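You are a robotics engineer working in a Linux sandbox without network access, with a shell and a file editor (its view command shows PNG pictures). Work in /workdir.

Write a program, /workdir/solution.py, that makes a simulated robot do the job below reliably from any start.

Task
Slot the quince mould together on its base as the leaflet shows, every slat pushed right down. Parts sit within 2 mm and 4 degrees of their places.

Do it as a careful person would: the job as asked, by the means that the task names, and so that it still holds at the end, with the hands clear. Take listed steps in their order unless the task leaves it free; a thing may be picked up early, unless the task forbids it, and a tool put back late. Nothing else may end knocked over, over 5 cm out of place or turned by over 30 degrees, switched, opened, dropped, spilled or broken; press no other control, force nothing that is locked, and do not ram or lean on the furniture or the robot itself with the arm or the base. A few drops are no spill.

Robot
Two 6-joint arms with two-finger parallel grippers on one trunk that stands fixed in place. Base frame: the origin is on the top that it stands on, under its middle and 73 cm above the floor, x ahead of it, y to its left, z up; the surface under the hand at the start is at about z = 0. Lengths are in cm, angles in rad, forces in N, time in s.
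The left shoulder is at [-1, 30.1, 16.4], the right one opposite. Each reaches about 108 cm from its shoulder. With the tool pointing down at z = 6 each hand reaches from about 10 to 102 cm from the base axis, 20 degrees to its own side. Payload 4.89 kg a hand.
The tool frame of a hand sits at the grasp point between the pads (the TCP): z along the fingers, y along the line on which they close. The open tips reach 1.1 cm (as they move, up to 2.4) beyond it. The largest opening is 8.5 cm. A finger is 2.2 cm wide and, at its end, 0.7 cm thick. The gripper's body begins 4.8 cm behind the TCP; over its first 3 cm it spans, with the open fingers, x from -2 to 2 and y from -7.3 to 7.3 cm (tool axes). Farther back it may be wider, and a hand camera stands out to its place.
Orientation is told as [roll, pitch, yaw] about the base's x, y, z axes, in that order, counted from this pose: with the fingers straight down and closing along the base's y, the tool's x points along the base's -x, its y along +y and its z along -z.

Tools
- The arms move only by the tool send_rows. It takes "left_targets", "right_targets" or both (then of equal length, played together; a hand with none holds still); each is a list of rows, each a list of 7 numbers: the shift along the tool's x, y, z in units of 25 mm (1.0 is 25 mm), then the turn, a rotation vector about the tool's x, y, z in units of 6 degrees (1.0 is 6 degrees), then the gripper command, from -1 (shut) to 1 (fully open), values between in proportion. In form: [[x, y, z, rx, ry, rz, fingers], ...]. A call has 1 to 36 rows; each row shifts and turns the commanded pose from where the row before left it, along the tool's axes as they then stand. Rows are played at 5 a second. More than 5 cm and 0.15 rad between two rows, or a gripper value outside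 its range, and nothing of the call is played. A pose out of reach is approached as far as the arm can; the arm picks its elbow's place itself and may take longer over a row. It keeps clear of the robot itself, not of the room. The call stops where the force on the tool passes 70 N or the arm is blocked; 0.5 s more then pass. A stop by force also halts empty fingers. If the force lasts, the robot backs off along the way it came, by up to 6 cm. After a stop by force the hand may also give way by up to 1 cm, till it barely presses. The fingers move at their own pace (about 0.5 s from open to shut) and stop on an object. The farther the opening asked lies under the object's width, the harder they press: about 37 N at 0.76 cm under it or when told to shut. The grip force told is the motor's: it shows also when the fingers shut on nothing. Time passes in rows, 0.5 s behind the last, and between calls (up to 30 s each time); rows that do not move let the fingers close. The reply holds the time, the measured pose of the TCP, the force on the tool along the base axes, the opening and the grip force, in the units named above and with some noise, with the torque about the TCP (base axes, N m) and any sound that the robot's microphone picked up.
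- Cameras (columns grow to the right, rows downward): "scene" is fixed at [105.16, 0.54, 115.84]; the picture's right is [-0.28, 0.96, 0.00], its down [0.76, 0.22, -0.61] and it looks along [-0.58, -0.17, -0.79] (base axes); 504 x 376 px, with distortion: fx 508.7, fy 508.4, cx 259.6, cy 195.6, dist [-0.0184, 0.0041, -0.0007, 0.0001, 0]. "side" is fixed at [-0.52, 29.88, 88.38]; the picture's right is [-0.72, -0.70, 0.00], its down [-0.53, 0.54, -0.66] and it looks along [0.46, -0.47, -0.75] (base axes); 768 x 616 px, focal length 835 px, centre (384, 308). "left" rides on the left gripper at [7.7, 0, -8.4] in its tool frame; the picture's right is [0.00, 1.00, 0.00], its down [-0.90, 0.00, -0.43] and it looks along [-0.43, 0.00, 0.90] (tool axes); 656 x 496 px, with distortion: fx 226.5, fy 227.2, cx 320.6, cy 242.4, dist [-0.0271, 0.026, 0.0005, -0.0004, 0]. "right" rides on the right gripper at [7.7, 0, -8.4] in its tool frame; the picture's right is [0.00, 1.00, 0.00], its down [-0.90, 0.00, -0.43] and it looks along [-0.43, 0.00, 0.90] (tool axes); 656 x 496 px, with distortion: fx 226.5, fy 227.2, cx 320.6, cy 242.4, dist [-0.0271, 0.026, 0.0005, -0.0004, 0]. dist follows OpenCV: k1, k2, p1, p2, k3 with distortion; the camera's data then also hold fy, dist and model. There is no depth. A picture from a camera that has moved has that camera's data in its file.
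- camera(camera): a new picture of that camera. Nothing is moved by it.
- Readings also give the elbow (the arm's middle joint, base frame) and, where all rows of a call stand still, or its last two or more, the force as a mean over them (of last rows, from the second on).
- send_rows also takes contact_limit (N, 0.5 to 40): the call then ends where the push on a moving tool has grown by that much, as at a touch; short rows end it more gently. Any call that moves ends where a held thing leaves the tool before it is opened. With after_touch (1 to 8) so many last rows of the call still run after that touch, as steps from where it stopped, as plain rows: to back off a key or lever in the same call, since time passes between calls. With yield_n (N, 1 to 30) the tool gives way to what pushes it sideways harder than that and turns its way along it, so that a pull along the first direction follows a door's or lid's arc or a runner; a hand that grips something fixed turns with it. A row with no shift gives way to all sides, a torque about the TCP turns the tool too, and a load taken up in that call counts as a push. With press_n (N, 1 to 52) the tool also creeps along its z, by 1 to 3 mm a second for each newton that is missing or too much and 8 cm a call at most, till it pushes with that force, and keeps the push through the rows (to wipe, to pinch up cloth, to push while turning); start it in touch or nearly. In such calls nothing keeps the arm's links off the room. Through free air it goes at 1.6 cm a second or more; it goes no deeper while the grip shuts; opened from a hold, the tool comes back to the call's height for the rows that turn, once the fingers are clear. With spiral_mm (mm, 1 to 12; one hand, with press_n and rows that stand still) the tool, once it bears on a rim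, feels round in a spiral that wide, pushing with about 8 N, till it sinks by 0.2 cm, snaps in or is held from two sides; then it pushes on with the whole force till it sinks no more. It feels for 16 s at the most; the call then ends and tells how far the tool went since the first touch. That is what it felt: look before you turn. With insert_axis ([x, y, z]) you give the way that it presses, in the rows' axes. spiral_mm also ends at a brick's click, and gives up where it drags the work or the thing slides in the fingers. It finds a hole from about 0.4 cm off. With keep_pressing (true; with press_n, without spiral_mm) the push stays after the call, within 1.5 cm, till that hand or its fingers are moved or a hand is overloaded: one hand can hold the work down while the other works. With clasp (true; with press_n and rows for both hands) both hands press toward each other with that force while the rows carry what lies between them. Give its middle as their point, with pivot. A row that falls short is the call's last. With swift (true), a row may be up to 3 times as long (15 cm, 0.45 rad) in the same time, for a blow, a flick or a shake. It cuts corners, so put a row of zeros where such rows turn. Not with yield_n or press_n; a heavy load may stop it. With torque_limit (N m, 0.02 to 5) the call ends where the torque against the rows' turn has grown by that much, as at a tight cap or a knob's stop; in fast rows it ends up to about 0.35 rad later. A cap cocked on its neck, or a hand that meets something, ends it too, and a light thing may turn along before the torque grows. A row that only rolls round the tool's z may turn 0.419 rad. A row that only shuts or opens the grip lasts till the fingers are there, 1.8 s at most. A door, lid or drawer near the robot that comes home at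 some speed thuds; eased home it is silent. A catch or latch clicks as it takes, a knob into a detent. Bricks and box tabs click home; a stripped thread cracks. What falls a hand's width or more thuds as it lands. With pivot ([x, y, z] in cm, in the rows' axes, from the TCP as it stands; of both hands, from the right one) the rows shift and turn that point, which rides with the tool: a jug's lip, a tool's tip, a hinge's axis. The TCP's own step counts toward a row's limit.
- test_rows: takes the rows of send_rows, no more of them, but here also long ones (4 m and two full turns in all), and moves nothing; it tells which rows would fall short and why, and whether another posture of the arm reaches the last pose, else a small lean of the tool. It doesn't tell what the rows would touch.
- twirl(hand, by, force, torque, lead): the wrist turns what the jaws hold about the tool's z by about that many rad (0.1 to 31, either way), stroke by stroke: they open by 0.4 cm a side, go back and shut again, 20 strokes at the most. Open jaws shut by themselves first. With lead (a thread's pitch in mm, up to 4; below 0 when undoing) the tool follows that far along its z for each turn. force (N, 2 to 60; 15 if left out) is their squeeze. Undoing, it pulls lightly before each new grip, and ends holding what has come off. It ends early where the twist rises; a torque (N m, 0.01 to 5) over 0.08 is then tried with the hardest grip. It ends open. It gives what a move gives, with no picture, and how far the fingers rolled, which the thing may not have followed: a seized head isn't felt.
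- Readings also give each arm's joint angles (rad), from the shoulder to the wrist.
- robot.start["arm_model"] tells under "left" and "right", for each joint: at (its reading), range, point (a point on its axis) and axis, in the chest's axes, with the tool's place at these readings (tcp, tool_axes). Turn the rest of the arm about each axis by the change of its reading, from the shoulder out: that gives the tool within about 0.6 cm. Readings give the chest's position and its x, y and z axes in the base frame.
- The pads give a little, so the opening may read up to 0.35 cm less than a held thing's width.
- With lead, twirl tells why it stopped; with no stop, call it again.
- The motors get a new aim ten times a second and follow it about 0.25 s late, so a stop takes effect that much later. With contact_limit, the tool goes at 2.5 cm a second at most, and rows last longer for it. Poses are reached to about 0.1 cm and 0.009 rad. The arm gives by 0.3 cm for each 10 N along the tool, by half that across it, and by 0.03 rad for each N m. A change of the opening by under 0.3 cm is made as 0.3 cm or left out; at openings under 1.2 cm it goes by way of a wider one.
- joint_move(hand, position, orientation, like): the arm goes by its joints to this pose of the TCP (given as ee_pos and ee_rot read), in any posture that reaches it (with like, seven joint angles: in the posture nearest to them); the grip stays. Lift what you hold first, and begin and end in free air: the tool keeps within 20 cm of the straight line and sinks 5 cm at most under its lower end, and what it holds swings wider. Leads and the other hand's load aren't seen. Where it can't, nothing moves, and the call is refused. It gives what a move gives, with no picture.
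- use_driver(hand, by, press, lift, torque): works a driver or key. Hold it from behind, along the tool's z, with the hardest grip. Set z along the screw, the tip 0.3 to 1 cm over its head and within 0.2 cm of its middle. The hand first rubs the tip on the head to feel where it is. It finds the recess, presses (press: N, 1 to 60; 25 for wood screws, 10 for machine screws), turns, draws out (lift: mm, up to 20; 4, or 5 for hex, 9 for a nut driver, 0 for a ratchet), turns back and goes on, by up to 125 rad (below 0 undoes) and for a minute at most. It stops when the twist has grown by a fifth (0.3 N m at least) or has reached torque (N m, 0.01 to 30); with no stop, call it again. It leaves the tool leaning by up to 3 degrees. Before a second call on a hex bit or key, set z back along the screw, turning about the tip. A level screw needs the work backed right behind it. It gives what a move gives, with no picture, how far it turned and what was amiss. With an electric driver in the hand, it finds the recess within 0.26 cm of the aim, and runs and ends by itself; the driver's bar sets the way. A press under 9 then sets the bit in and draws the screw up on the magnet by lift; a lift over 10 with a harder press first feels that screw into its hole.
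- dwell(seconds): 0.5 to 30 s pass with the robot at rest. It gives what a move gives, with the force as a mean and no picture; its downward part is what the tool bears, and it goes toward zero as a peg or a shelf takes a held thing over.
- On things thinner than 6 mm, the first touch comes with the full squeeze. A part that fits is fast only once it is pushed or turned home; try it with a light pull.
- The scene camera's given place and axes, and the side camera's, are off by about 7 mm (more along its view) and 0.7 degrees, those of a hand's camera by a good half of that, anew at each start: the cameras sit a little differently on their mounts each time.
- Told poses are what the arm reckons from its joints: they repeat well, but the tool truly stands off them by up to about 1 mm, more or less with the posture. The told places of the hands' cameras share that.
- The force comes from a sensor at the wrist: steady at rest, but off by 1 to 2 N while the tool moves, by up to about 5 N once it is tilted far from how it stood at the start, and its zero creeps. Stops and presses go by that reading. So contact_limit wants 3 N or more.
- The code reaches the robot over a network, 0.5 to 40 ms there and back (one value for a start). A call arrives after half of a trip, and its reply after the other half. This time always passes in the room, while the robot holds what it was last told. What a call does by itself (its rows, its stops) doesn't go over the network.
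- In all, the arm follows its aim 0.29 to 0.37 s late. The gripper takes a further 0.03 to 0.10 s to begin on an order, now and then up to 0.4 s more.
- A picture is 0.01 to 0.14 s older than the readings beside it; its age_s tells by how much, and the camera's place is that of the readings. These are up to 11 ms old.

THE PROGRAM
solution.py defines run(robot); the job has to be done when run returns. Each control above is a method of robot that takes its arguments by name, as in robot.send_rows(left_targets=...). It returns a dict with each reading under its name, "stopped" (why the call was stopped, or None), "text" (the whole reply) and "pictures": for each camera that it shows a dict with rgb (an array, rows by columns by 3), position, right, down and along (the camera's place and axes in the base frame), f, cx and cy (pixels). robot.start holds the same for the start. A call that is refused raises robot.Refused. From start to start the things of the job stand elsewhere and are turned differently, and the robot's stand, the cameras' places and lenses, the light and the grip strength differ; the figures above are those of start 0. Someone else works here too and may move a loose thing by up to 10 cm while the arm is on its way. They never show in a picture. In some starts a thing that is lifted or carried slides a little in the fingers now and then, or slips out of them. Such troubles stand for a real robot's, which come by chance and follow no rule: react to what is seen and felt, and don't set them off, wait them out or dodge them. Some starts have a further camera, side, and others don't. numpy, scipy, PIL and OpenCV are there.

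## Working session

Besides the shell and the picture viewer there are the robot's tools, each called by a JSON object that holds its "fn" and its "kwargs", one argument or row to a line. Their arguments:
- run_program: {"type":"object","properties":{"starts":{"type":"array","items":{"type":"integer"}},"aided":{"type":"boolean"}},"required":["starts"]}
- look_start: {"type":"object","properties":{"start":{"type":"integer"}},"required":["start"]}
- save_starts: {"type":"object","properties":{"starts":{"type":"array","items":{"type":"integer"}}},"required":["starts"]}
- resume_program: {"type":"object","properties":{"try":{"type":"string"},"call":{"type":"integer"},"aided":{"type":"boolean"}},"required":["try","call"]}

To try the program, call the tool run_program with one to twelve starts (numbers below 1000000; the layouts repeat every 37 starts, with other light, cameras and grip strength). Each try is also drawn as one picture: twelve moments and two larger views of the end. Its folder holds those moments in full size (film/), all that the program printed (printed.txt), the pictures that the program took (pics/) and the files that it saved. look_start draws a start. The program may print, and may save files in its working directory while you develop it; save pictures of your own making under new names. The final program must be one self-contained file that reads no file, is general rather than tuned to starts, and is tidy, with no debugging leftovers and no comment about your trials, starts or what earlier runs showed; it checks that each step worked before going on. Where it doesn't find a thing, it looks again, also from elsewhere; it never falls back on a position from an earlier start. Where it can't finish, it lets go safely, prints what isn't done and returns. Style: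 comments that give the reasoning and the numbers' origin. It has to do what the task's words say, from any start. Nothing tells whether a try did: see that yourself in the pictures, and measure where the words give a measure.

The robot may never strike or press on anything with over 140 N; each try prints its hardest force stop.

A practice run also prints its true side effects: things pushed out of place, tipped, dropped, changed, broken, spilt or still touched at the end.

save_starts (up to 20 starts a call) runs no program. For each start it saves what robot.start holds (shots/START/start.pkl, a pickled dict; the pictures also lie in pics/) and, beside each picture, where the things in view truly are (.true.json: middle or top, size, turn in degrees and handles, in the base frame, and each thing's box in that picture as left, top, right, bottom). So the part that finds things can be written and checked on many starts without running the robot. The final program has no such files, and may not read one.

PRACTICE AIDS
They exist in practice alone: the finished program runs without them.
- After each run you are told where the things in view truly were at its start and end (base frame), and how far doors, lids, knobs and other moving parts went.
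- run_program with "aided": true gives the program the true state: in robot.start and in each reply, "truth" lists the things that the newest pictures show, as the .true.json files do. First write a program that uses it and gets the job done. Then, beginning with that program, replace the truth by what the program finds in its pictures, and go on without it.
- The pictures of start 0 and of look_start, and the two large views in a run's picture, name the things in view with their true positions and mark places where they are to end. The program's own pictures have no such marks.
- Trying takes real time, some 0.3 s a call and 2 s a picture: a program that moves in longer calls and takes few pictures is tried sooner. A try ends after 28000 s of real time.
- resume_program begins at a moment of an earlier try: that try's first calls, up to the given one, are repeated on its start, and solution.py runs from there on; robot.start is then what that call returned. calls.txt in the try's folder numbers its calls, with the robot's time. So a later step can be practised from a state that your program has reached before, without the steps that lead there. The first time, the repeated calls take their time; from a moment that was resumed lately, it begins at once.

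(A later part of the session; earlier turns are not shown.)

```bash
cd /workdir && md5sum solution.py tmp/final_v7.py && ls && ls src && wc -l src/* && cat build.py
```

```text
0fa62b6bae4ad667f240c9c4d23e6fc4  solution.py
0fa62b6bae4ad667f240c9c4d23e6fc4  tmp/final_v7.py
build.py
dbg.py
lib0.py
mont.py
pics
res.py
runs
shots
solution.py
src
start0
tmp
vis0.py
a_geom.py
b_scene.py
c_find.py
d_arm.py
e_task.py
z_debug.py
  546 src/a_geom.py
  216 src/b_scene.py
  289 src/c_find.py
  141 src/d_arm.py
  639 src/e_task.py
   77 src/z_debug.py
 1908 total
import sys,glob,re
final=len(sys.argv)>1 and sys.argv[1]=='final'
s=''.join(open(f).read() for f in sorted(glob.glob('/workdir/src/[a-z]_*.py')) if not(final and 'z_debug' in f))
if final: s=''.join(l for l in s.splitlines(True) if not l.rstrip().endswith('# DBG'))
else: open('/workdir/tmp/devsol.py','w').write(s)
if len(sys.argv)>1 and sys.argv[1]=='drop': s+='\nDROPS = lambda rng: %s\nSEED = %r\n'%(sys.argv[2],sys.argv[3] if len(sys.argv)>3 else '')
if len(sys.argv)>4 and sys.argv[1]=='drop': s+='ROWS = %s\n'%sys.argv[4]
if len(sys.argv)>1 and sys.argv[1]=='move': s+='\nMOVES = lambda rng: %s\nSEED = %r\n'%(sys.argv[2],sys.argv[3] if len(sys.argv)>3 else '')
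compile(s,'solution.py','exec'); open('/workdir/solution.py','w').write(s)
```

```bash
cd /workdir && cat src/a_geom.py
```

```text
"""Slot the quince mould together: three rails into the base's grooves, then four slats into their notches.

All seeing is done with the hands' cameras, by laying edge models of the boards and parts on the pictures.
A groove leaves only 0.6 mm either way, so each camera is first calibrated on the base. A part is taken from
its holder, lined up in pictures that show both it and the base, and set in by touch. A part that slides in the
fingers is measured anew. One that falls is searched for, picked up and, if need be, turned upright between the
two hands. At the end the whole mould is looked over.

Lengths are in cm, angles in rad, forces in N. A pose is a 4 x 4 matrix. A hand's frame is the tool's frame
turned half round its y, so that a hand that points straight down has the same axes as the robot's base.
"""
from collections import namedtuple
from contextlib import suppress
from itertools import permutations, product

import cv2
import numpy as np
from numpy.linalg import inv, norm
from scipy.ndimage import gaussian_filter1d
from scipy.optimize import least_squares
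from scipy.spatial.transform import Rotation

# The mould's sizes, as measured in close pictures. The places are those in the leaflet's view from above.
BASE_TOP = 2.6
GROOVE_DEPTH = 0.7
PLAY = 0.06  # between a rail and its groove, all round
MOULD_HEIGHT = 4.5  # from the base's top to the top of rails and slats
THICK, THIN = 1.0, 0.6
NOTCH_DEPTH = 2.3
NOTCH_PLAY = 0.045  # on each side
BEVEL = 0.2  # at a notch's mouth
RAIL_PLACES = ((-5.6, THICK), (0.0, THIN), (5.6, THICK))  # across the base, with the thickness that goes there
SLAT_PLACES = ((-9.3, THICK), (-3.1, THIN), (3.1, THIN), (9.3, THICK))  # along the base
HOLDER_TOP = 1.8
HOLDER_FLOOR = 0.8  # of its slots
HOLDER_PITCH = 4.8  # from slot to slot

# The table that the robot is fixed to, in y, as the pictures show it. The base lies near its middle.
TABLE_MIDDLE, TABLE_HALF = -10.0, 57.0

# The robot's figures, from its description.
FLIP = np.diag([-1.0, 1.0, -1.0])  # from a hand's axes to the tool's
MOUNT = np.array([[0, 0.9023, 0.4311, -7.7],  # the told pose of a hand's camera in the hand's frame
                  [1, 0, 0, 0],
                  [0, 0.4311, -0.9023, 8.4],
                  [0, 0, 0, 1]])
MAX_OPENING = 8.5
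TIP = 2.4  # how far the shut fingertips reach beyond the TCP
FINGER = 1.15  # half a finger's width, with half a millimetre to spare
SCATTER = np.repeat([0.08, 0.006], 3)  # the part of a miss of the arm's aim that may be mere chance

# Heights of the TCP.
CARRY_Z = 14.5  # a carried rail hangs 4.5 below it, and so clears the mould's top at 7.1 by 3
SEARCH_Z = 17.0  # clears parts that lie on others, and a pixel is still only 1 mm
SURVEY_Z = 30.0  # the fingers clear the leaflet, which is 27 high, and a board is seen with all round it
MEETING = (28.0, 0.0, 25.0)  # for a part that changes hands: between the arms, well short of the leaflet

# How far the top of a part may be off its seat: along, across and up.
SEATED = (0.25, 0.22, 0.35)  # the task's 2 mm, and what the pictures may add to that in each direction
LEANING = (0.25, 1.25, 0.35)  # the play lets a rail lean by 0.18 rad in its groove, or 0.95 at its top
PROUD = (0.25, 0.25, 1.5)  # a slat that has entered the notches but is not down

# How many small steps aside a part is aimed after 0, 1, 2 ... misses, in case the pictures mislead each time.
DITHER = (0, 0, 1, -1, 2, -2)

# Pictures.
WOOD = 0.2  # a redness between that of paper and that of wood, see View.redness
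SHARP, WIDE = 0.8, 1.5  # how many pixels an edge may be off, for a fitted pose and for a rough one
PLAIN = 0.3  # what the grain of plain wood scores in an edge map, where a sharp edge scores 1
CELL = 0.33  # the grid of a picture that is redrawn as a plan: two pixels from SURVEY_Z


class Trouble(Exception):
    """A step has failed in a way that the program cannot mend."""


class Setback(Exception):
    """A step has failed, and is worth another try."""


# ------------------------------------------------------------------ poses
def pose(shift=(0, 0, 0), turn=(0, 0, 0)):
    """The pose with this origin and this rotation vector."""
    T = np.eye(4)
    T[:3, :3] = Rotation.from_rotvec(turn).as_matrix()
    T[:3, 3] = shift
    return T


def twist(T):
    """The origin and the rotation vector of a pose."""
    return np.r_[T[:3, 3], Rotation.from_matrix(T[:3, :3]).as_rotvec()]


def at(x=0.0, y=0.0, z=0.0, yaw=0.0):
    return pose((x, y, z), (0, 0, yaw))


def rolled(angle):
    return pose(turn=(angle, 0, 0))


def pitched(angle):
    return pose(turn=(0, angle, 0))


def apply(T, points):
    return np.asarray(points, float) @ T[:3, :3].T + T[:3, 3]


def apply_all(poses, points, shift=True):
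    """The points under each of the poses. Without shift they are directions."""
    return np.einsum("nij,mj->nmi", poses[:, :3, :3], points) + shift * poses[:, None, :3, 3]


def yaw_of(T):
    return np.arctan2(T[1, 0], T[0, 0])


def wrap(angle, period=2 * np.pi):
    return (angle + period / 2) % period - period / 2


def levelled(T, z):
    """T without its tilt, at height z."""
    return at(T[0, 3], T[1, 3], z, yaw_of(T))


def facing(T, yaw=0.0):
    """T or T turned half round, whichever points nearer to the given yaw. Boards and parts are alike both ways."""
    return T if abs(wrap(yaw_of(T) - yaw)) <= np.pi / 2 else T @ at(yaw=np.pi)


def aslant(T, angle):
    """T turned by that angle about its z, to the side that is easier on the wrist."""
    return T @ at(yaw=-np.copysign(angle, yaw_of(T)))


# ------------------------------------------------------------------ boxes: (pose, half size)
def box(x, y, z):
    """The box that spans these three ranges."""
    low, high = np.transpose([x, y, z])
    return pose((low + high) / 2), np.abs(high - low) / 2


def carried(T, boxes):
    return [(T @ Q, half) for Q, half in boxes]


def tip_reach(opening):
    """The fingers swing on links 5.72 long, so their tips reach 2.4 beyond the TCP when shut and 1.1 when open."""
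    return np.sqrt(5.72 ** 2 - (opening / 2 - 0.55) ** 2) - 3.28


def gripper(opening):
    """Fingers, knuckles and body in the hand's frame, as described and as the hand's own camera shows them."""
    y, z = opening / 2, -tip_reach(opening)
    links = (FINGER, 0.9, 0, 1), (FINGER, 1.45, 1, 4.2), (1.9, 3.2, 4.2, 6.2), (1.4, 4.8 - 0.2 * opening, 5.2, 7)
    fingers = [box((-wide, wide), (s * y, s * (y + thick)), (z + low, z + high))
               for wide, thick, low, high in links for s in (-1, 1)]
    span = 6.1 + 0.15 * opening
    return fingers + [box((-2, 2), (-span, span), (4.6, 8.2)), box((-3.4, 3.4), (-3.8, 3.8), (6.1, 12.7))]


def whole_hand(opening):
    """The gripper with its camera and the wrist."""
    return gripper(opening) + [box((-10, 0), (-3, 3), (6.8, 12)), box((-6, 6), (-6, 6), (14, 30))]


def cramped(hand):
    """How far the hand is inside the space before a shoulder that neither arm can fold into, as test_rows maps it."""
    x, y, _ = apply(hand, (0, 0, 16))
    return max(23.5 - np.hypot(x - 6, abs(y) - 39), 0)


def clearance(poses, boxes, obstacles):
    """For each pose, the least gap between the boxes that it carries and the obstacles; not above 0 if they meet."""
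    gaps = np.full(len(poses), np.inf)
    for (T, own), (Q, other) in product(boxes, obstacles):
        relative = inv(Q) @ poses @ T
        R = relative[:, :3, :3]
        # Two boxes that don't meet are parted along an axis of one of them, or across one axis of each.
        mine = R.transpose(0, 2, 1)
        crossed = np.cross(mine[:, :, None], np.eye(3)).reshape(-1, 9, 3) + (1e-9, 0, 0)
        axes = np.hstack([mine, np.broadcast_to(np.eye(3), R.shape), crossed / norm(crossed, axis=2, keepdims=True)])
        apart = np.abs(axes @ relative[:, :3, 3:])[..., 0] - np.abs(axes @ R) @ own - np.abs(axes) @ other
        gaps = np.minimum(gaps, apart.max(1))
    return gaps


def free_path(eye, rays, boxes, margin):
    """How far each unit ray from eye gets before it meets one of the boxes, grown by margin."""
    distance = np.full(len(rays), 1e3)
    for T, half in boxes:
        start, ray = apply(inv(T), eye), rays @ T[:3, :3] + 1e-12
        a, b = (-half - margin - start) / ray, (half + margin - start) / ray
        enter, leave = np.minimum(a, b).max(1), np.maximum(a, b).min(1)
        distance = np.where((enter < leave) & (leave > 0), np.minimum(distance, enter), distance)
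    return distance


# ------------------------------------------------------------------ edge models
# A model has a row for each point on an edge: the point, the edge's direction, its outward side, and its kind.
# The kinds: any change of colour; darker on the outward side; a thin dark line; wood against the cloth.
ANY, DARKER, LINE, RIM = range(4)


def edge(a, b, out, kind, step=0.3, trim=0.2):
    """The edge from a to b, without its ends, where other edges blur into it."""
    a, b = np.array(a, float), np.array(b, float)
    length = norm(b - a)
    along = (b - a) / length
    s = np.linspace(trim, length - trim, max(3, int(length / step)))
    return np.hstack([a + s[:, None] * along, np.tile(np.r_[along, out, kind], (len(s), 1))])


def rectangle(y, hx, hy, kind, inward=False):
    """A level rectangle with half sides hx and hy, round the point (0, y)."""
    k = -1 if inward else 1
    sides = []
    for s in (-1, 1):
        sides.append(edge((-hx, y + s * hy, 0), (hx, y + s * hy, 0), (0, s * k, 0), kind))
        sides.append(edge((s * hx, y - hy, 0), (s * hx, y + hy, 0), (s * k, 0, 0), kind, step=0.2))
    return np.vstack(sides)


def flowers():
    """The petals' outer arcs of the six flowers on the base, as measured. They fix its place along the grooves."""
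    def ray(angles):
        return np.stack([np.cos(angles), np.sin(angles), 0 * angles], -1).reshape(-1, 3)

    petal, arc = np.meshgrid(np.arange(6) * np.pi / 3, np.linspace(-1.5, 1.5, 7))
    out = ray(petal + arc)
    ring = np.hstack([0.98 * ray(petal) + 0.445 * out, np.cross((0, 0, 1), out), out, np.full((len(out), 1), LINE)])
    return np.vstack([ring + np.r_[x, y, np.zeros(8)] for x in (-6.125, 0, 6.125) for y in (-2.71, 2.71)])


def moved(edges, T):
    R = T[:3, :3]
    return np.hstack([apply(T, edges[:, :3]), edges[:, 3:6] @ R.T, edges[:, 6:9] @ R.T, edges[:, 9:]])


class Part:
    """A rail or a slat. Its frame is in the middle of its top edge, x along it and z up."""

    def __init__(self, name, is_rail, thickness, holder, slot, place):
        self.name, self.is_rail, self.thickness, self.holder = name, is_rail, thickness, holder
        self.length, self.height = (23.0, 5.2) if is_rail else (15.0, 4.5)
        self.slot = at(y=slot * HOLDER_PITCH, z=HOLDER_FLOOR - HOLDER_TOP + self.height)  # in the holder's frame
        self.place = place  # in the base's frame
        # The usual grasp: deep, and on a slat 2.4 off its middle so that the fingers go between the rails.
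        self.hold = at(0, 0, 0.7) if is_rail else at(-2.4, 0, 0.5)

        self.where = "holder"  # then "hand", "base", or "loose" if it is anywhere else
        self.grasp = None  # its pose in the hand's frame
        self.width = thickness  # what the fingers span in that grasp
        self.ready = True  # whether it can be set in from that grasp
        self.sure = False  # whether it is known to sit in the fingers as grasp says
        self.score = 0.0  # how well that grasp fitted the picture when it was last known
        self.misses = 0  # failed tries to set it in or pass it on from that grasp
        self.lean = np.eye(4)  # how it stands off upright in its slot or groove
        self.seen = None  # its pose when it was last seen loose
        self.near = None  # where to begin the search for it
        self.slid = []  # each try to slide it: where it lay, whether from on top, and which way
        self.in_vain = []  # the hand's poses in the tries to pick it up that failed

        # The corners go clockwise round the face. A rail has its notches on top, a slat has them below.
        cuts = [-self.length / 2]
        for x, width in SLAT_PLACES if is_rail else RAIL_PLACES:
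            cuts += [x - width / 2 - NOTCH_PLAY, x + width / 2 + NOTCH_PLAY]
        cuts.append(self.length / 2)
        corners = np.array([(x, 0, z) for a, b in zip(cuts[::2], cuts[1::2]) for x, z in (
            (a, -NOTCH_DEPTH), (a, -BEVEL), (a + BEVEL, 0), (b - BEVEL, 0), (b, -BEVEL), (b, -NOTCH_DEPTH))])
        corners[[0, -1], 2] = -self.height
        self.corners = corners if is_rail else corners * (-1, 1, -1) - (0, 0, self.height)
        self.sides = list(zip(self.corners, np.roll(self.corners, -1, axis=0)))

    def lose(self, near):
        """Note that it is somewhere on the table, likely near this pose."""
        self.where, self.lean, self.seen, self.near = "loose", np.eye(4), None, near[:2, 3].copy()

    def within(self, T, seat, tolerance):
        """Whether at T it is upright and its top is that near to the seat, out to its last notches."""
        ends = np.array([[-1, 0, 0], [1, 0, 0]]) * (SLAT_PLACES if self.is_rail else RAIL_PLACES)[-1][0]
        off = apply(inv(facing(seat, yaw_of(T))) @ T, ends) - ends
        return T[2, 2] > 0.9 and (np.abs(off) < tolerance).all()

    def flat(self, T, ground=0.0):
        """The pose that is nearest to T of those in which it lies flat on ground of that height."""
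        x, y, _ = apply(T, (0, 0, -self.height / 2))
        middle = at(x, y, ground + self.thickness / 2, yaw_of(T)) @ rolled(np.copysign(np.pi / 2, T[2, 1]))
        return middle @ at(z=self.height / 2)

    def box(self, T):
        return T @ at(z=-self.height / 2), np.array([self.length, self.thickness, self.height]) / 2

    def outline(self):
        """The edges round both faces, and for each the normals of the two sides from which it can be seen."""
        edges, normals = [], []
        for a, b in self.sides:
            if norm(b - a) > 0.5:
                out = np.cross(b - a, (0, 1, 0)) / norm(b - a)
                # An edge within a notch shows only from its own face's side.
                outer = abs(a[2] - b[2]) > 3 or abs(a[2] + b[2] + self.height) > self.height - 0.01
                for face in np.array([(0, -1, 0), (0, 1, 0)]):
                    half = face * self.thickness / 2
                    edges.append(edge(a + half, b + half, out, ANY, step=0.45))
                    normals += [(face, out if outer else face)] * len(edges[-1])
        return np.vstack(edges), np.array(normals)

    def top_edges(self, eye):
        """The top's long edges, and those edges across the thickness that show from the point eye."""
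        half = np.array([0, self.thickness / 2, 0])
        edges = [edge(a + s * half, b + s * half, s * half, ANY, trim=0.1)
                 for a, b in self.sides if a[2] == b[2] == 0 for s in (-1, 1)]
        face = self.corners[:, ::2].astype(np.float32)
        sight = (eye - self.corners)[:, ::2]
        sight /= norm(sight, axis=1, keepdims=True)
        taken = []
        for k in np.argsort(np.abs(self.corners[:, 2] + BEVEL)):
            corner = self.corners[k]
            clear = all(cv2.pointPolygonTest(face, tuple(corner[::2] + d * sight[k]), False) < 0
                        for d in (0.05, 0.3, 0.6, 1.2, 2.0))
            # Edges less than 3 px or 0.014 rad apart blur into one, and the bevel's lower one is the stronger.
            if clear and corner[2] > -3 and all(norm(sight[k] - other) > 0.014 for other in taken):
                taken.append(sight[k])
                edges.append(edge(corner - half, corner + half, (1, 0, 0), ANY, step=0.12, trim=0.13))
        return np.vstack(edges)


class Board:
    """The base or a holder: a flat block with grooves. Its frame is in the middle of its top, x along them."""

    def __init__(self, name, half, top):
        self.name, self.half, self.top = name, half, top
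        self.pose = None

    def box(self):
        """It goes on below the table's top, since nothing can slip under it."""
        return self.pose @ at(z=-self.top), np.array([*self.half, self.top])


# ------------------------------------------------------------------ pictures
def direction(d):
    """Which of 8 directions, 22.5 degrees apart, a line along d in a picture has."""
    return np.round(np.arctan2(d[..., 1], d[..., 0]) * 8 / np.pi).astype(int) % 8


class View:
    """A picture from a hand's camera. eye_error is how that camera sits off its told pose, once that is known."""

    def __init__(self, picture, eye_error, opening):
        self.rgb = picture["rgb"].astype(np.float32)
        self.told = np.eye(4)
        axes = np.stack([picture["right"], picture["down"], picture["along"]], 1)
        self.told[:3, :3] = Rotation.from_matrix(axes).as_matrix()
        self.told[:3, 3] = picture["position"]
        self.calibrated = eye_error is not None
        self.camera = self.told @ eye_error if self.calibrated else self.told
        self.eye = self.camera[:3, 3]
        self.hand = self.told @ inv(MOUNT)
        self.focal = np.array([picture["f"], picture.get("fy", picture["f"])])
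        self.centre = np.array([picture["cx"], picture["cy"]])
        self.dist = np.array(picture.get("dist", np.zeros(5)), float)
        self.boxes = carried(self.hand, gripper(opening))  # what is in the camera's way
        self.maps = {}

    def project(self, points):
        """The pixels of these points, by OpenCV's lens model. Far outside the picture that model is held still."""
        q = (points - self.eye) @ self.camera[:3, :3]
        depth = np.maximum(q[..., 2], 1e-3)
        x, y = q[..., 0] / depth, q[..., 1] / depth
        r = x * x + y * y
        k1, k2, p1, p2, k3 = self.dist
        gain = np.polyval([k3, k2, k1, 1], np.minimum(r, 4))
        bent = np.stack([x * gain + 2 * p1 * x * y + p2 * (r + 2 * x * x),
                         y * gain + p1 * (r + 2 * y * y) + 2 * p2 * x * y], -1)
        return np.clip(bent * self.focal + self.centre, -1e4, 1e4)

    def rays(self, uv):
        """The unit directions, in the base frame, in which these pixels look."""
        if len(uv) == 0:
            return np.zeros((0, 3))
        flat = cv2.undistortPoints((uv - self.centre)[:, None] / self.focal, np.eye(3), self.dist)[:, 0]
        rays = np.c_[flat, np.ones(len(flat))] @ self.camera[:3, :3].T
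        return rays / norm(rays, axis=1, keepdims=True)

    def frames(self, points):
        """Which points fall within the picture."""
        uv = self.project(points)
        return ((uv > 2) & (uv < np.array(self.rgb.shape[1::-1]) - 3)).all(1)

    def sees(self, points, boxes=(), margin=0.1):
        """Which of them are not hidden by the hand or the boxes either. A point may lie on a box's near side."""
        distance = norm(points - self.eye, axis=1)
        free = free_path(self.eye, (points - self.eye) / distance[:, None], self.boxes + list(boxes), margin)
        return self.frames(points) & (distance < free + 0.4 + 2 * margin)

    def sample(self, uv, image):
        uv = uv.astype(np.float32)
        return cv2.remap(image, uv[..., 0], uv[..., 1], cv2.INTER_LINEAR, borderMode=cv2.BORDER_REPLICATE)

    def find_edges(self, edges, reach):
        """Search across each edge point, reach pixels either way: the pixels, the way across, and which are found.

        Contrast counts as a share of the brightness, so light and shade are alike. The grain of the
        picture stays under 0.025 a pixel. Of two edges that are equally strong, the nearer one wins.
        """
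        uv = self.project(edges[:, :3])
        along = self.project(edges[:, :3] + 0.01 * edges[:, 3:6]) - uv
        along /= norm(along, axis=1, keepdims=True) + 1e-12
        across = np.stack([-along[:, 1], along[:, 0]], 1)
        outward = self.project(edges[:, :3] + 0.01 * edges[:, 6:9]) - uv
        across *= np.sign(np.sum(across * outward, 1, keepdims=True))
        step, pad = 0.25, 8
        s = step * np.arange(-round(reach / step) - pad, round(reach / step) + pad + 1)
        line = uv[:, None] + s[:, None] * across[:, None]
        colour = sum(self.sample(line + k * along[:, None], self.rgb) for k in (-0.8, 0, 0.8)) / 3
        slope = gaussian_filter1d(colour, 0.6 / step, axis=1, order=1) / step
        bend = gaussian_filter1d(colour.mean(2), 0.6 / step, axis=1, order=2) / step ** 2
        change = norm(slope, axis=2) / np.sqrt(3)
        greener = np.maximum(2 * (slope[..., 1] - slope[..., 0]), 0.5 * change)
        strength = np.choose(edges[:, 9:].astype(int), [change, -slope.mean(2), bend, greener])
        strength = strength / (colour.mean(2) + 25)
        a, b, c = strength[:, pad - 1:-pad - 1], strength[:, pad:-pad], strength[:, pad + 1:-pad + 1]
        peaks = np.where((b >= a) & (b > c), b, 0) * (1 - 0.5 * (s[pad:-pad] / reach) ** 2)
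        pick = np.arange(len(uv)), peaks.argmax(1)
        a, b, c = a[pick], b[pick], c[pick]
        found = (peaks[pick] > 0) & (b > 0.025)
        offset = s[pick[1] + pad] + step * np.where(found, (a - c) / (2 * (a - 2 * b + c) - 1e-9), 0)
        return uv + offset[:, None] * across, across, found

    def edge_maps(self, blur):
        """For each of 8 directions, how close every pixel is to an edge that runs that way (0 to 1)."""
        if blur not in self.maps:
            smooth = cv2.GaussianBlur(self.rgb, (0, 0), 0.8)
            gy, gx = np.gradient(smooth, axis=(0, 1))
            tensor = ((gx + 1j * gy) ** 2).mean(2)
            strength = (np.sqrt(np.abs(tensor)) / (smooth.mean(2) + 25)).astype(np.float32)
            normal = np.angle(tensor) / 2
            v, u = np.indices(strength.shape, np.float32)
            # Only an edge's crest is kept, and all clear edges count alike.
            crest = np.clip((strength - 0.01) / 0.025, 0, 1)
            for s in (-1, 1):
                beside = cv2.remap(strength, u + s * np.cos(normal), v + s * np.sin(normal), cv2.INTER_LINEAR)
                crest *= strength >= beside
            lines = [crest * (np.abs(wrap(normal - np.pi / 2 - k * np.pi / 8, np.pi)) < 0.33) for k in range(8)]
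            # The blur leaves a thin line 1 / (2.5 * blur) of its height.
            maps = [cv2.GaussianBlur(m, (0, 0), blur) * blur * 2.5 for m in lines]
            self.maps[blur] = np.minimum(1, maps).astype(np.float16)
        return self.maps[blur]

    def cells(self, points, along):
        """Where edges at these points (arrays of any shape) fall in the edge maps, and whether inside them."""
        uv = self.project(points)
        k = direction(self.project(points + 0.05 * along) - uv)
        pixel = np.round(uv).astype(int)
        nearest = np.clip(pixel, 0, np.array(self.rgb.shape[1::-1]) - 1)
        return k, nearest, (nearest == pixel).all(-1)

    def support(self, edges, blur):
        """How well the picture bears out these edges, which lie within it."""
        k, pixel, _ = self.cells(edges[:, :3], edges[:, 3:6])
        return self.edge_maps(blur)[k, pixel[:, 1], pixel[:, 0]].astype(float)

    def redness(self):
        """Log of red over green: paper has about 0.13, and wood over 0.28.

        It is counted from the green cloth, the least red thing in view, so that a colour cast drops out.
        """
        smooth = cv2.GaussianBlur(self.rgb, (0, 0), 1) + 8
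        ratio = np.log(smooth[..., 0] / smooth[..., 1])
        return ratio - np.percentile(ratio, 8)

    def plan(self, z):
        """The picture redrawn on the plane at height z: grid points, their redness, and which are in sight."""
        reach = 1.3 * (self.eye[2] - z)
        xs, ys = (np.arange(c - reach, c + reach, CELL) for c in self.eye[:2])
        grid = np.stack(np.meshgrid(xs, ys, [z]), -1)[:, :, 0]
        seen = self.sees(grid.reshape(-1, 3), margin=0.3).reshape(grid.shape[:2])
        return grid, self.sample(self.project(grid), self.redness()), seen

    def wood_blocks(self, half, z, count=5):
        """The likeliest poses of a wooden rectangle of that size on the cloth.

        It scores up to 1 each for wood all over it, wood along its rim, and cloth round it. Mere wood scores 1.
        """
        grid, redness, seen = self.plan(z)
        wood = np.where(seen, np.clip((redness - WOOD) / 0.08, -1, 1), 0).astype(np.float32)
        n = int((np.hypot(*half) + 3) / CELL)
        u, v = np.meshgrid(*[np.arange(-n, n + 1) * CELL] * 2)
        best, best_yaw = np.full(wood.shape, -9.0), np.zeros(wood.shape)
        for yaw in np.radians(np.arange(-90, 90, 2.5)):
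            c, s = np.cos(yaw), np.sin(yaw)
            out = np.maximum(np.abs(c * u + s * v) - half[0], np.abs(c * v - s * u) - half[1])
            inner, band, ring = out < 0, (out < 0) & (out > -1.5), (out >= 0) & (out < 1.5)
            kernel = inner / inner.sum() + band / band.sum() - ring / ring.sum()
            score = cv2.filter2D(wood, -1, kernel.astype(np.float32), borderType=cv2.BORDER_CONSTANT)
            best_yaw[score > best] = yaw
            best = np.maximum(best, score)
        poses = []
        while len(poses) < count and best.max() >= 1.2:
            k = np.unravel_index(best.argmax(), best.shape)
            poses.append(at(*grid[k][:2], z, best_yaw[k]))
            best[norm(grid - grid[k], axis=2) < 2.5] = -9
        return poses


Fit = namedtuple("Fit", "pose share count")


def fit(views, model, start, spread, reaches=(6, 3, 1.5, 1.5)):
    """The pose near start that lays a thing's edges on those in the pictures.

    model(view, pose) gives the edges in sight; spread is how far each of the six coordinates may be
    expected to be off; reaches are the search widths of the rounds, in pixels. Also told: how many edge
    points were found within 0.8 px, and their share. The share is the lower of that of the lengthwise and
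    of the other edges, since a model that is shifted along the grooves still fits all lengthwise ones.
    """
    spread = np.maximum(np.asarray(spread, float), 1e-5)
    x = np.zeros(6)

    def placed(x):
        return start @ pose(x[:3], x[3:])

    def miss(x):
        return np.concatenate([np.sum((view.project(apply(placed(x), edges[:, :3])) - target) * across, 1)
                               for view, edges, target, across, _ in matches])

    for reach in reaches:
        sighted = [(view, model(view, placed(x))) for view in views]
        matches = [(view, edges, *view.find_edges(moved(edges, placed(x)), reach))
                   for view, edges in sighted if len(edges) >= 15]
        if not matches:
            return Fit(start, 0.0, 0)
        found = np.concatenate([match[4] for match in matches])
        for _ in range(4):  # Gauss-Newton steps, in which points that miss by much count little
            r = miss(x)
            J = np.stack([(miss(x + 1e-4 * e) - r) / 1e-4 for e in np.eye(6)], 1)
            w = found / (1 + (r / (0.25 * reach)) ** 2)
            x = x - np.linalg.solve(J.T @ (J * w[:, None]) + np.diag(spread ** -2.0),
                                    J.T @ (w * r) + x / spread ** 2)
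    good = found & (np.abs(miss(x)) < 0.8)
    lengthwise = np.concatenate([np.abs(match[1][:, 3]) > 0.7 for match in matches])
    share = min((good[kind].sum() + 2 * good.mean()) / (kind.sum() + 2) for kind in (lengthwise, ~lengthwise))
    return Fit(placed(x), share, int(good.sum()))
```

```bash
cd /workdir && cat src/b_scene.py src/d_arm.py
```

```text
# ------------------------------------------------------------------ what is known of the table
class Scene:
    """The boards and parts, and where the pictures last showed them."""

    def __init__(self):
        self.base = Board("base", (13.0, 8.5), BASE_TOP)
        self.rail_holder = Board("rail holder", (12.7, 7.2), HOLDER_TOP)
        self.slat_holder = Board("slat holder", (8.7, 9.6), HOLDER_TOP)
        self.boards = [self.base, self.rail_holder, self.slat_holder]
        # In the leaflet's order: the rails, the two thin slats, the two end slats.
        # The holders have the thick parts in their outer slots, as the mould will.
        self.rails = [Part(name, True, RAIL_PLACES[k][1], self.rail_holder, k - 1,
                           at(0, RAIL_PLACES[k][0], MOULD_HEIGHT))
                      for name, k in (("middle rail", 1), ("first side rail", 0), ("second side rail", 2))]
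        self.slats = [Part(name, False, SLAT_PLACES[k][1], self.slat_holder, 1.5 - k,
                           at(SLAT_PLACES[k][0], 0, MOULD_HEIGHT, np.pi / 2))
                      for name, k in (("first thin slat", 1), ("second thin slat", 2),
                                      ("first end slat", 0), ("second end slat", 3))]
        self.parts = self.rails + self.slats
        self.leaflet = []  # a box round it, once it has been seen

    def standing_on(self, board):
        """The parts that stand in the board, with their poses in its frame."""
        if board is self.base:
            return [(p, p.place) for p in self.parts if p.where == "base"]
        return [(p, p.slot) for p in self.parts if p.where == "holder" and p.holder is board]

    def grooves(self, board):
        """The rim of each groove or slot in the board, with the part that goes there."""
        if board is self.base:
            homes = [(p, p.place) for p in self.rails]
        else:
            homes = [(p, p.slot) for p in self.parts if p.holder is board]
        return {p: rectangle(T[1, 3], p.length / 2 + PLAY, p.thickness / 2 + PLAY, DARKER, inward=True)
                for p, T in homes}

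    def todo(self):
        return [part for part in self.parts if part.where != "base"]

    def rails_locked(self):
        """Once a slat is in, no rail can be lifted out."""
        return any(slat.where == "base" for slat in self.slats)

    def shift_rail(self, rail, x):
        """A rail sits at x along its groove. The slats' places follow the mean of the three rails."""
        for slat in self.slats:
            slat.place[0, 3] += (x - rail.place[0, 3]) / len(self.rails)
        rail.place[0, 3] = x

    def poses(self, without=None):
        """The parts on the table whose poses are known, with these."""
        poses = [(p, board.pose @ T @ p.lean) for board in self.boards if board.pose is not None
                 for p, T in self.standing_on(board)]
        poses += [(p, p.seen) for p in self.parts if p.where == "loose" and p.seen is not None]
        return [(p, T) for p, T in poses if p is not without]

    def boxes(self, without=None):
        """All that is known to stand on the table."""
        boards = [board.box() for board in self.boards if board.pose is not None]
        return self.leaflet + boards + [p.box(T) for p, T in self.poses(without)]

    def edges(self, view, without=None):
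        """Points, close together, on all edges of known things that this view may show."""
        edges = [moved(p.outline()[0], T) for p, T in self.poses(without)]
        for board in self.boards:
            if board.pose is not None:
                rim = rectangle(0, *board.half, RIM)
                marks = [rim, moved(rim, at(z=-board.top)), *self.grooves(board).values()]
                edges.append(moved(np.vstack(marks + [flowers()] * (board is self.base)), board.pose))
        edges = np.vstack(edges)
        edges = edges[view.sees(edges[:, :3], self.boxes(without), margin=0)]
        return np.vstack([edges + np.c_[s * edges[:, 3:6], np.zeros((len(edges), 7))] for s in (-0.15, 0, 0.15)])

    def spot_leaflet(self, views):
        """The leaflet faces the robot and leans back by 0.35 rad. Its foot is the nearest paper beyond the base."""
        paper = []
        for view in views:
            grid, redness, seen = view.plan(0)
            patches = seen & (np.abs(redness - 0.13) < 0.05)
            # Where wood blurs into the cloth it has paper's colour too, but only in thin lines.
            paper.append(grid[cv2.erode(patches.astype(np.uint8), np.ones((9, 3))) > 0])
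        paper = np.vstack(paper)
        paper = paper[(paper[:, 0] > self.base.pose[0, 3] + 6) & (np.abs(paper[:, 1] - self.base.pose[1, 3]) < 35)]
        if len(paper) > 200:
            foot = np.percentile(paper[:, 0], 1)
            right, left = np.percentile(paper[paper[:, 0] < foot + 2, 1], (1, 99))
            # The erosion has taken 1.2 off the foot.
            middle = at(foot - 1.2, (left + right) / 2) @ pitched(0.35) @ at(10, 0, 13)
            self.leaflet = [(middle, np.array([10, (left - right) / 2 + 3, 16]))]
            log("leaflet", foot, right, left)  # DBG

    def board_model(self, board):
        """The edges by which a board is known: its rim, its empty grooves, and a holder's parts.

        The base's flowers count too, until slats stand round them and put them in the shade.
        Seen from beyond one of its sides, a board meets the cloth not at the rim but at that side's foot.
        """
        standing = self.standing_on(board)
        marks = [rim for p, rim in self.grooves(board).items() if p not in dict(standing)]
        if board is self.base and all(p.is_rail for p, _ in standing):
            marks.append(flowers())
        held = [] if board is self.base else standing

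        def model(view, T):
            rim = rectangle(0, *board.half, RIM)
            rim[np.sum((apply(inv(T), view.eye) - rim[:, :3]) * rim[:, 6:9], 1) > 0, 2] = -board.top
            edges = np.vstack([rim, *marks, *(moved(p.top_edges(apply(inv(T @ Q), view.eye)), Q) for p, Q in held)])
            return edges[view.sees(apply(T, edges[:, :3]), [p.box(T @ Q) for p, Q in standing])]
        return model

    def spot(self, views, board, search=0.0):
        """The board's pose in these views, or None. It is looked for where it was, then up to search from there."""
        model, view = self.board_model(board), views[0]
        # Boards lie flat, but an uncalibrated camera makes them seem a little off the table.
        spread = [1, 1, 0.1, 0.004, 0.004, 0.1] if view.calibrated else [1, 1, 0.4, 0.015, 0.015, 0.1]

        def fits():
            if board.pose is not None:
                yield fit(views, model, board.pose, spread, (3, 2, 1.5, 1.5))
                yield fit(views, model, board.pose, spread, (10, 6, 3, 1.5, 1.5))
            if search:
                last = np.eye(4) if board.pose is None else board.pose
                starts = [facing(T, yaw_of(last)) for T in view.wood_blocks(board.half, board.top)
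                          if norm((T - last)[:2, 3]) < search]
                starts = [levelled(fit(views, model, T, spread, (12, 8, 5)).pose, board.top) for T in starts]
                yield from sorted((fit(views, model, T, spread) for T in starts), key=lambda f: -f.share)

        # A wrong fit can match half the edges in one view, but not in several at once.
        # A holder's dark parts show fewer of their edges than the base does.
        best = Fit(None, 0.45 if len(views) > 1 else 0.62 if board is self.base else 0.55, 0)
        for found in fits():
            log(" spot", view.no, board.name, fmt(found.pose), round(found.share, 2), found.count)  # DBG
            if found.share > best.share and found.count > 80:
                best = found
            if best.share > 0.85:
                break
        if best.pose is not None:
            board.pose = levelled(best.pose, board.top)
        return best.pose

    def stands_at(self, views, part, T):
        """Fit of a part that should stand at T. In its groove it may lean by 0.18 rad, and a little more if knocked."""
        foot, others = at(z=-part.height), self.boxes(without=part)

        def model(view, Q):
            edges = part.top_edges(apply(inv(Q), view.eye))
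            return edges[view.sees(apply(Q, edges[:, :3]), others, margin=0)]

        fits = [fit(views, model, T @ foot @ rolled(lean) @ inv(foot), [0.1, 0.15, 0.2, 0, 0.02, 0.01], (4, 2, 1.5))
                for lean in (0, -0.06, 0.06, -0.12, 0.12, -0.18, 0.18, -0.24, 0.24)]
        # A leaning pose has to fit clearly better than the upright one.
        return max(fits, key=lambda f: f.share + 0.15 * (f is fits[0]))

    def review(self, views):
        """After a fall: note anew how the boards lie, which may be 10 off by now, and how their parts lean."""
        self.spot_leaflet(views)
        for board in self.boards:
            if self.spot(views, board) is None:
                self.spot(views, board, search=12)
            for part, T in self.standing_on(board):
                found = self.stands_at(views, part, board.pose @ T)
                part.lean = inv(board.pose @ T) @ found.pose if found.share > 0.4 else np.eye(4)


class InHand:
    """A held part in a picture of that hand's camera, which looks along its top and between the fingers."""

    def __init__(self, view, part):
        self.view, self.part = view, part
        end, side = part.length / 2, part.thickness / 2
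        self.beyond = np.vstack([edge((s * (end + 0.2), y, 0), (s * (end + 1.2), y, 0), (0, y / side, 0), ANY)
                                 for s in (-1, 1) for y in (-side, side)])

    def in_sight(self, T, edges):
        """The edges that are not between the pads or behind the gripper's body, whose rim is at x = -2, z = 5.3."""
        points, to_hand = apply(T, edges[:, :3]), inv(self.view.hand)
        (x, _, z), eye = apply(to_hand, points).T, apply(to_hand, self.view.eye)
        clear = (z - eye[2]) * (-2 - eye[0]) < (x - eye[0]) * (5.3 - eye[2])
        return edges[self.view.frames(points) & clear & (np.abs(x) > 1.5)]

    def model(self, view, T):
        return self.in_sight(T, self.part.top_edges(apply(inv(T), view.eye)))

    def score(self, T, blur):
        """How well the picture bears the pose out, 0 to 1: half by the long edges, half by those across them.

        An end that is out of sight counts as plain wood. At a true end, unlike at a shadow, the long edges stop.
        """
        edges = self.model(self.view, T)
        across = np.abs(edges[:, 4]) > 0.5
        found = self.view.support(moved(edges, T), blur) - PLAIN
        nearness = norm(apply(T, edges[:, :3]) - self.view.eye, axis=1) ** -2
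        long = np.average(found[~across], weights=nearness[~across])
        both_ends = 2 * self.part.thickness // 0.12  # so many points of top_edges
        cross = found[across].sum() / max(across.sum(), both_ends)
        going_on = self.view.support(moved(self.in_sight(T, self.beyond), T), blur) - PLAIN
        return PLAIN + (long + cross - going_on.clip(0).sum() / len(self.beyond)) / 2

    def near(self, T):
        """The score and the grasp of the best fit within about 1 mm of T."""
        T = fit([self.view], self.model, T, (0.1, 0.05, 0.05, 0, 0.005, 0.005), (3, 1.5, 1.5)).pose
        return self.score(T, SHARP), inv(self.view.hand) @ T

    def along(self, T):
        """The same for a part whose place along its length may be up to 3 cm off T. A step is about a pixel."""
        shifts = np.arange(-3, 3, 0.03)
        rough = np.array([self.score(T @ at(x), WIDE) for x in shifts])
        found = []
        for _ in range(4):
            x = shifts[rough.argmax()]
            rough[np.abs(shifts - x) < 0.15] = 0
            found.append(self.near(T @ at(x)))
        self.all = found  # DBG
        return max(found, key=lambda option: option[0])


# ------------------------------------------------------------------ the arms
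class Arm:
    """One arm. Rows add to the commanded pose, so that pose is tracked here as aim."""

    def __init__(self, robot, side):
        self.robot, self.side = robot, side
        self.sign = 1 if side == "left" else -1
        self.reply = robot.start
        self.opening = MAX_OPENING
        self.bias = np.zeros(3)  # from the TCP as the readings tell it to the TCP as the pictures tell it
        self.eye_error = None
        self.aim = self.measured()
        self.held = None
        x, y = robot.start["arm_model"][side]["point"][0][:2]
        self.foot = box((x - 8, x + 8), (y - 8, y + 8), (0, 24))  # up to the shoulder
        self.gate, self.rest = self.parking()

    def parking(self):
        """The gate through which the hand goes round the leaflet, and the place beyond it where it waits.

        Stretched out sideways, the upper arm stands upright and out of the other hand's way.
        A held part stays 15 short of the table's side, so that it would not fall on the floor.
        """
        outmost = np.inf if self.held is None else TABLE_MIDDLE * self.sign + TABLE_HALF - 15
        return [at(x, min(y, outmost) * self.sign, SURVEY_Z) for x, y in ((32, 46), (52, 52))]

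    @property
    def parked(self):
        return norm(self.aim[:3, 3] - self.rest[:3, 3]) < 2

    def read(self, name):
        return np.array(self.reply[f"{self.side}_{name}"], float)

    def measured(self):
        T = np.eye(4)
        T[:3, :3] = Rotation.from_euler("xyz", self.read("ee_rot")).as_matrix()
        T[:3, 3] = self.read("ee_pos") + self.bias
        return T

    def rows(self, goals, step, turn):
        """Rows of at most that step and turn through the goals, in the robot's units of 2.5 cm and 6 degrees."""
        rows = []
        for start, goal in zip([self.aim, *goals], goals):
            shift, spin = goal[:3, 3] - start[:3, 3], twist(inv(start) @ goal)[3:]
            n = max(1, int(np.ceil(max(norm(shift) / step, norm(spin) / turn))))
            for k in range(n):
                R = start[:3, :3] @ Rotation.from_rotvec(spin * k / n).as_matrix()
                rows.append([*FLIP @ R.T @ shift / n / 2.5, *FLIP @ spin / n / np.radians(6)])
        return rows

    def targets(self, rows):
        return {f"{self.side}_targets": [[*map(float, row), 2 * self.opening / MAX_OPENING - 1] for row in rows]}

    def reaches(self, goals):
        """Whether the arm can go through the goals. Nothing moves."""
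        try:
            text = self.robot.test_rows(**self.targets(self.rows(goals, 10, 0.4)))["text"]
        except self.robot.Refused:
            return False
        if "short" in text: log("  no reach", self.side, fmt(goals[-1]), text[text.find("(row"):][:70])  # DBG
        return "short" not in text

    def move(self, *goals, opening=None, step=4.0, rest=0, **limits):
        """Go through the goals in straight lines, then stand for rest rows. False if it didn't get there.

        A row may be 5 cm and 0.15 rad at the most, and a call may have 36 of them.
        """
        if opening is not None:
            self.opening = min(opening, MAX_OPENING)
        rows = self.rows(goals, step, 0.13) + [np.zeros(6)] * rest
        self.aim = goals[-1].copy() if goals else self.aim
        for k in range(0, len(rows), 36):
            self.reply = self.robot.send_rows(**self.targets(rows[k:k + 36]), **limits)
            note(self)  # DBG
            if self.reply["stopped"] or "out of reach" in self.reply["text"]:
                self.aim = self.measured()
                self.check_hold()
                return False
        self.check_hold()
        return True

    def check_hold(self):
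        """Shut fingers read zero; on the thinnest part they read 0.6, less up to 0.35 that the pads give."""
        if self.held is not None and self.read("grip_width") < 0.25:
            part, self.held = self.held, None
            part.lose(self.aim)
            raise Setback(f"the {part.name} slipped out of the fingers")

    def go(self, *goals, **how):
        """A move that is not meant to touch anything."""
        if not self.move(*goals, **how):
            raise Setback(f"the {self.side} arm was held up")

    def route(self, goal, z):
        """Up to height z, across, and down to the goal. The wrist can't turn through the far side."""
        def over(T):
            return at(z=max(0.0, z - T[2, 3])) @ T

        start = self.gate if self.parked else over(self.aim)
        stops = [start, over(goal), goal]
        if abs(yaw_of(goal) - yaw_of(start)) > 3:
            stops.insert(1, at(*(start[:3, 3] + stops[1][:3, 3]) / 2, (yaw_of(goal) + yaw_of(start)) / 2))
        return [T for T, before in zip(stops, [self.aim, *stops]) if T is goal or not np.allclose(T, before)]

    def travel(self, goal, z=CARRY_Z, **how):
        """Go by that route. A last row at rest lets the arm settle for a picture."""
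        self.go(*self.route(goal, z), rest=1, **how)

    def park(self):
        if not self.parked:
            self.gate, self.rest = self.parking()
            self.go(*self.route(self.gate, CARRY_Z + 6), self.rest)

    def set_fingers(self, opening):
        """The opening that the fingers come to. They take about three rows."""
        self.move(opening=opening, rest=3)
        return float(self.read("grip_width"))

    def force(self):
        """The force on the hand as a mean at rest, where it is good to 0.5 N."""
        self.move(rest=3)
        return self.read("wrist_force")

    def look(self, free=True):
        """A picture from the hand's camera; free tells that the hand presses on nothing.

        The picture's told pose is finer than the tool's. So it also trims the aim, which drifts over long
        moves: wholly where it is off by more than the arm's scatter, and by a quarter within that.
        """
        reply = self.robot.camera(camera=self.side)
        truth(self, reply)  # DBG
        view = View(reply["pictures"][self.side], self.eye_error, float(self.read("grip_width")))
        view.no = shot(self, reply["pictures"][self.side])  # DBG
        self.bias += 0.5 * (view.hand[:3, 3] - self.measured()[:3, 3])
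        if free:
            error = twist(inv(self.aim) @ view.hand)
            error -= 0.75 * np.clip(error, -SCATTER, SCATTER)
            self.aim = self.aim @ pose(error[:3], error[3:])
        return view
```

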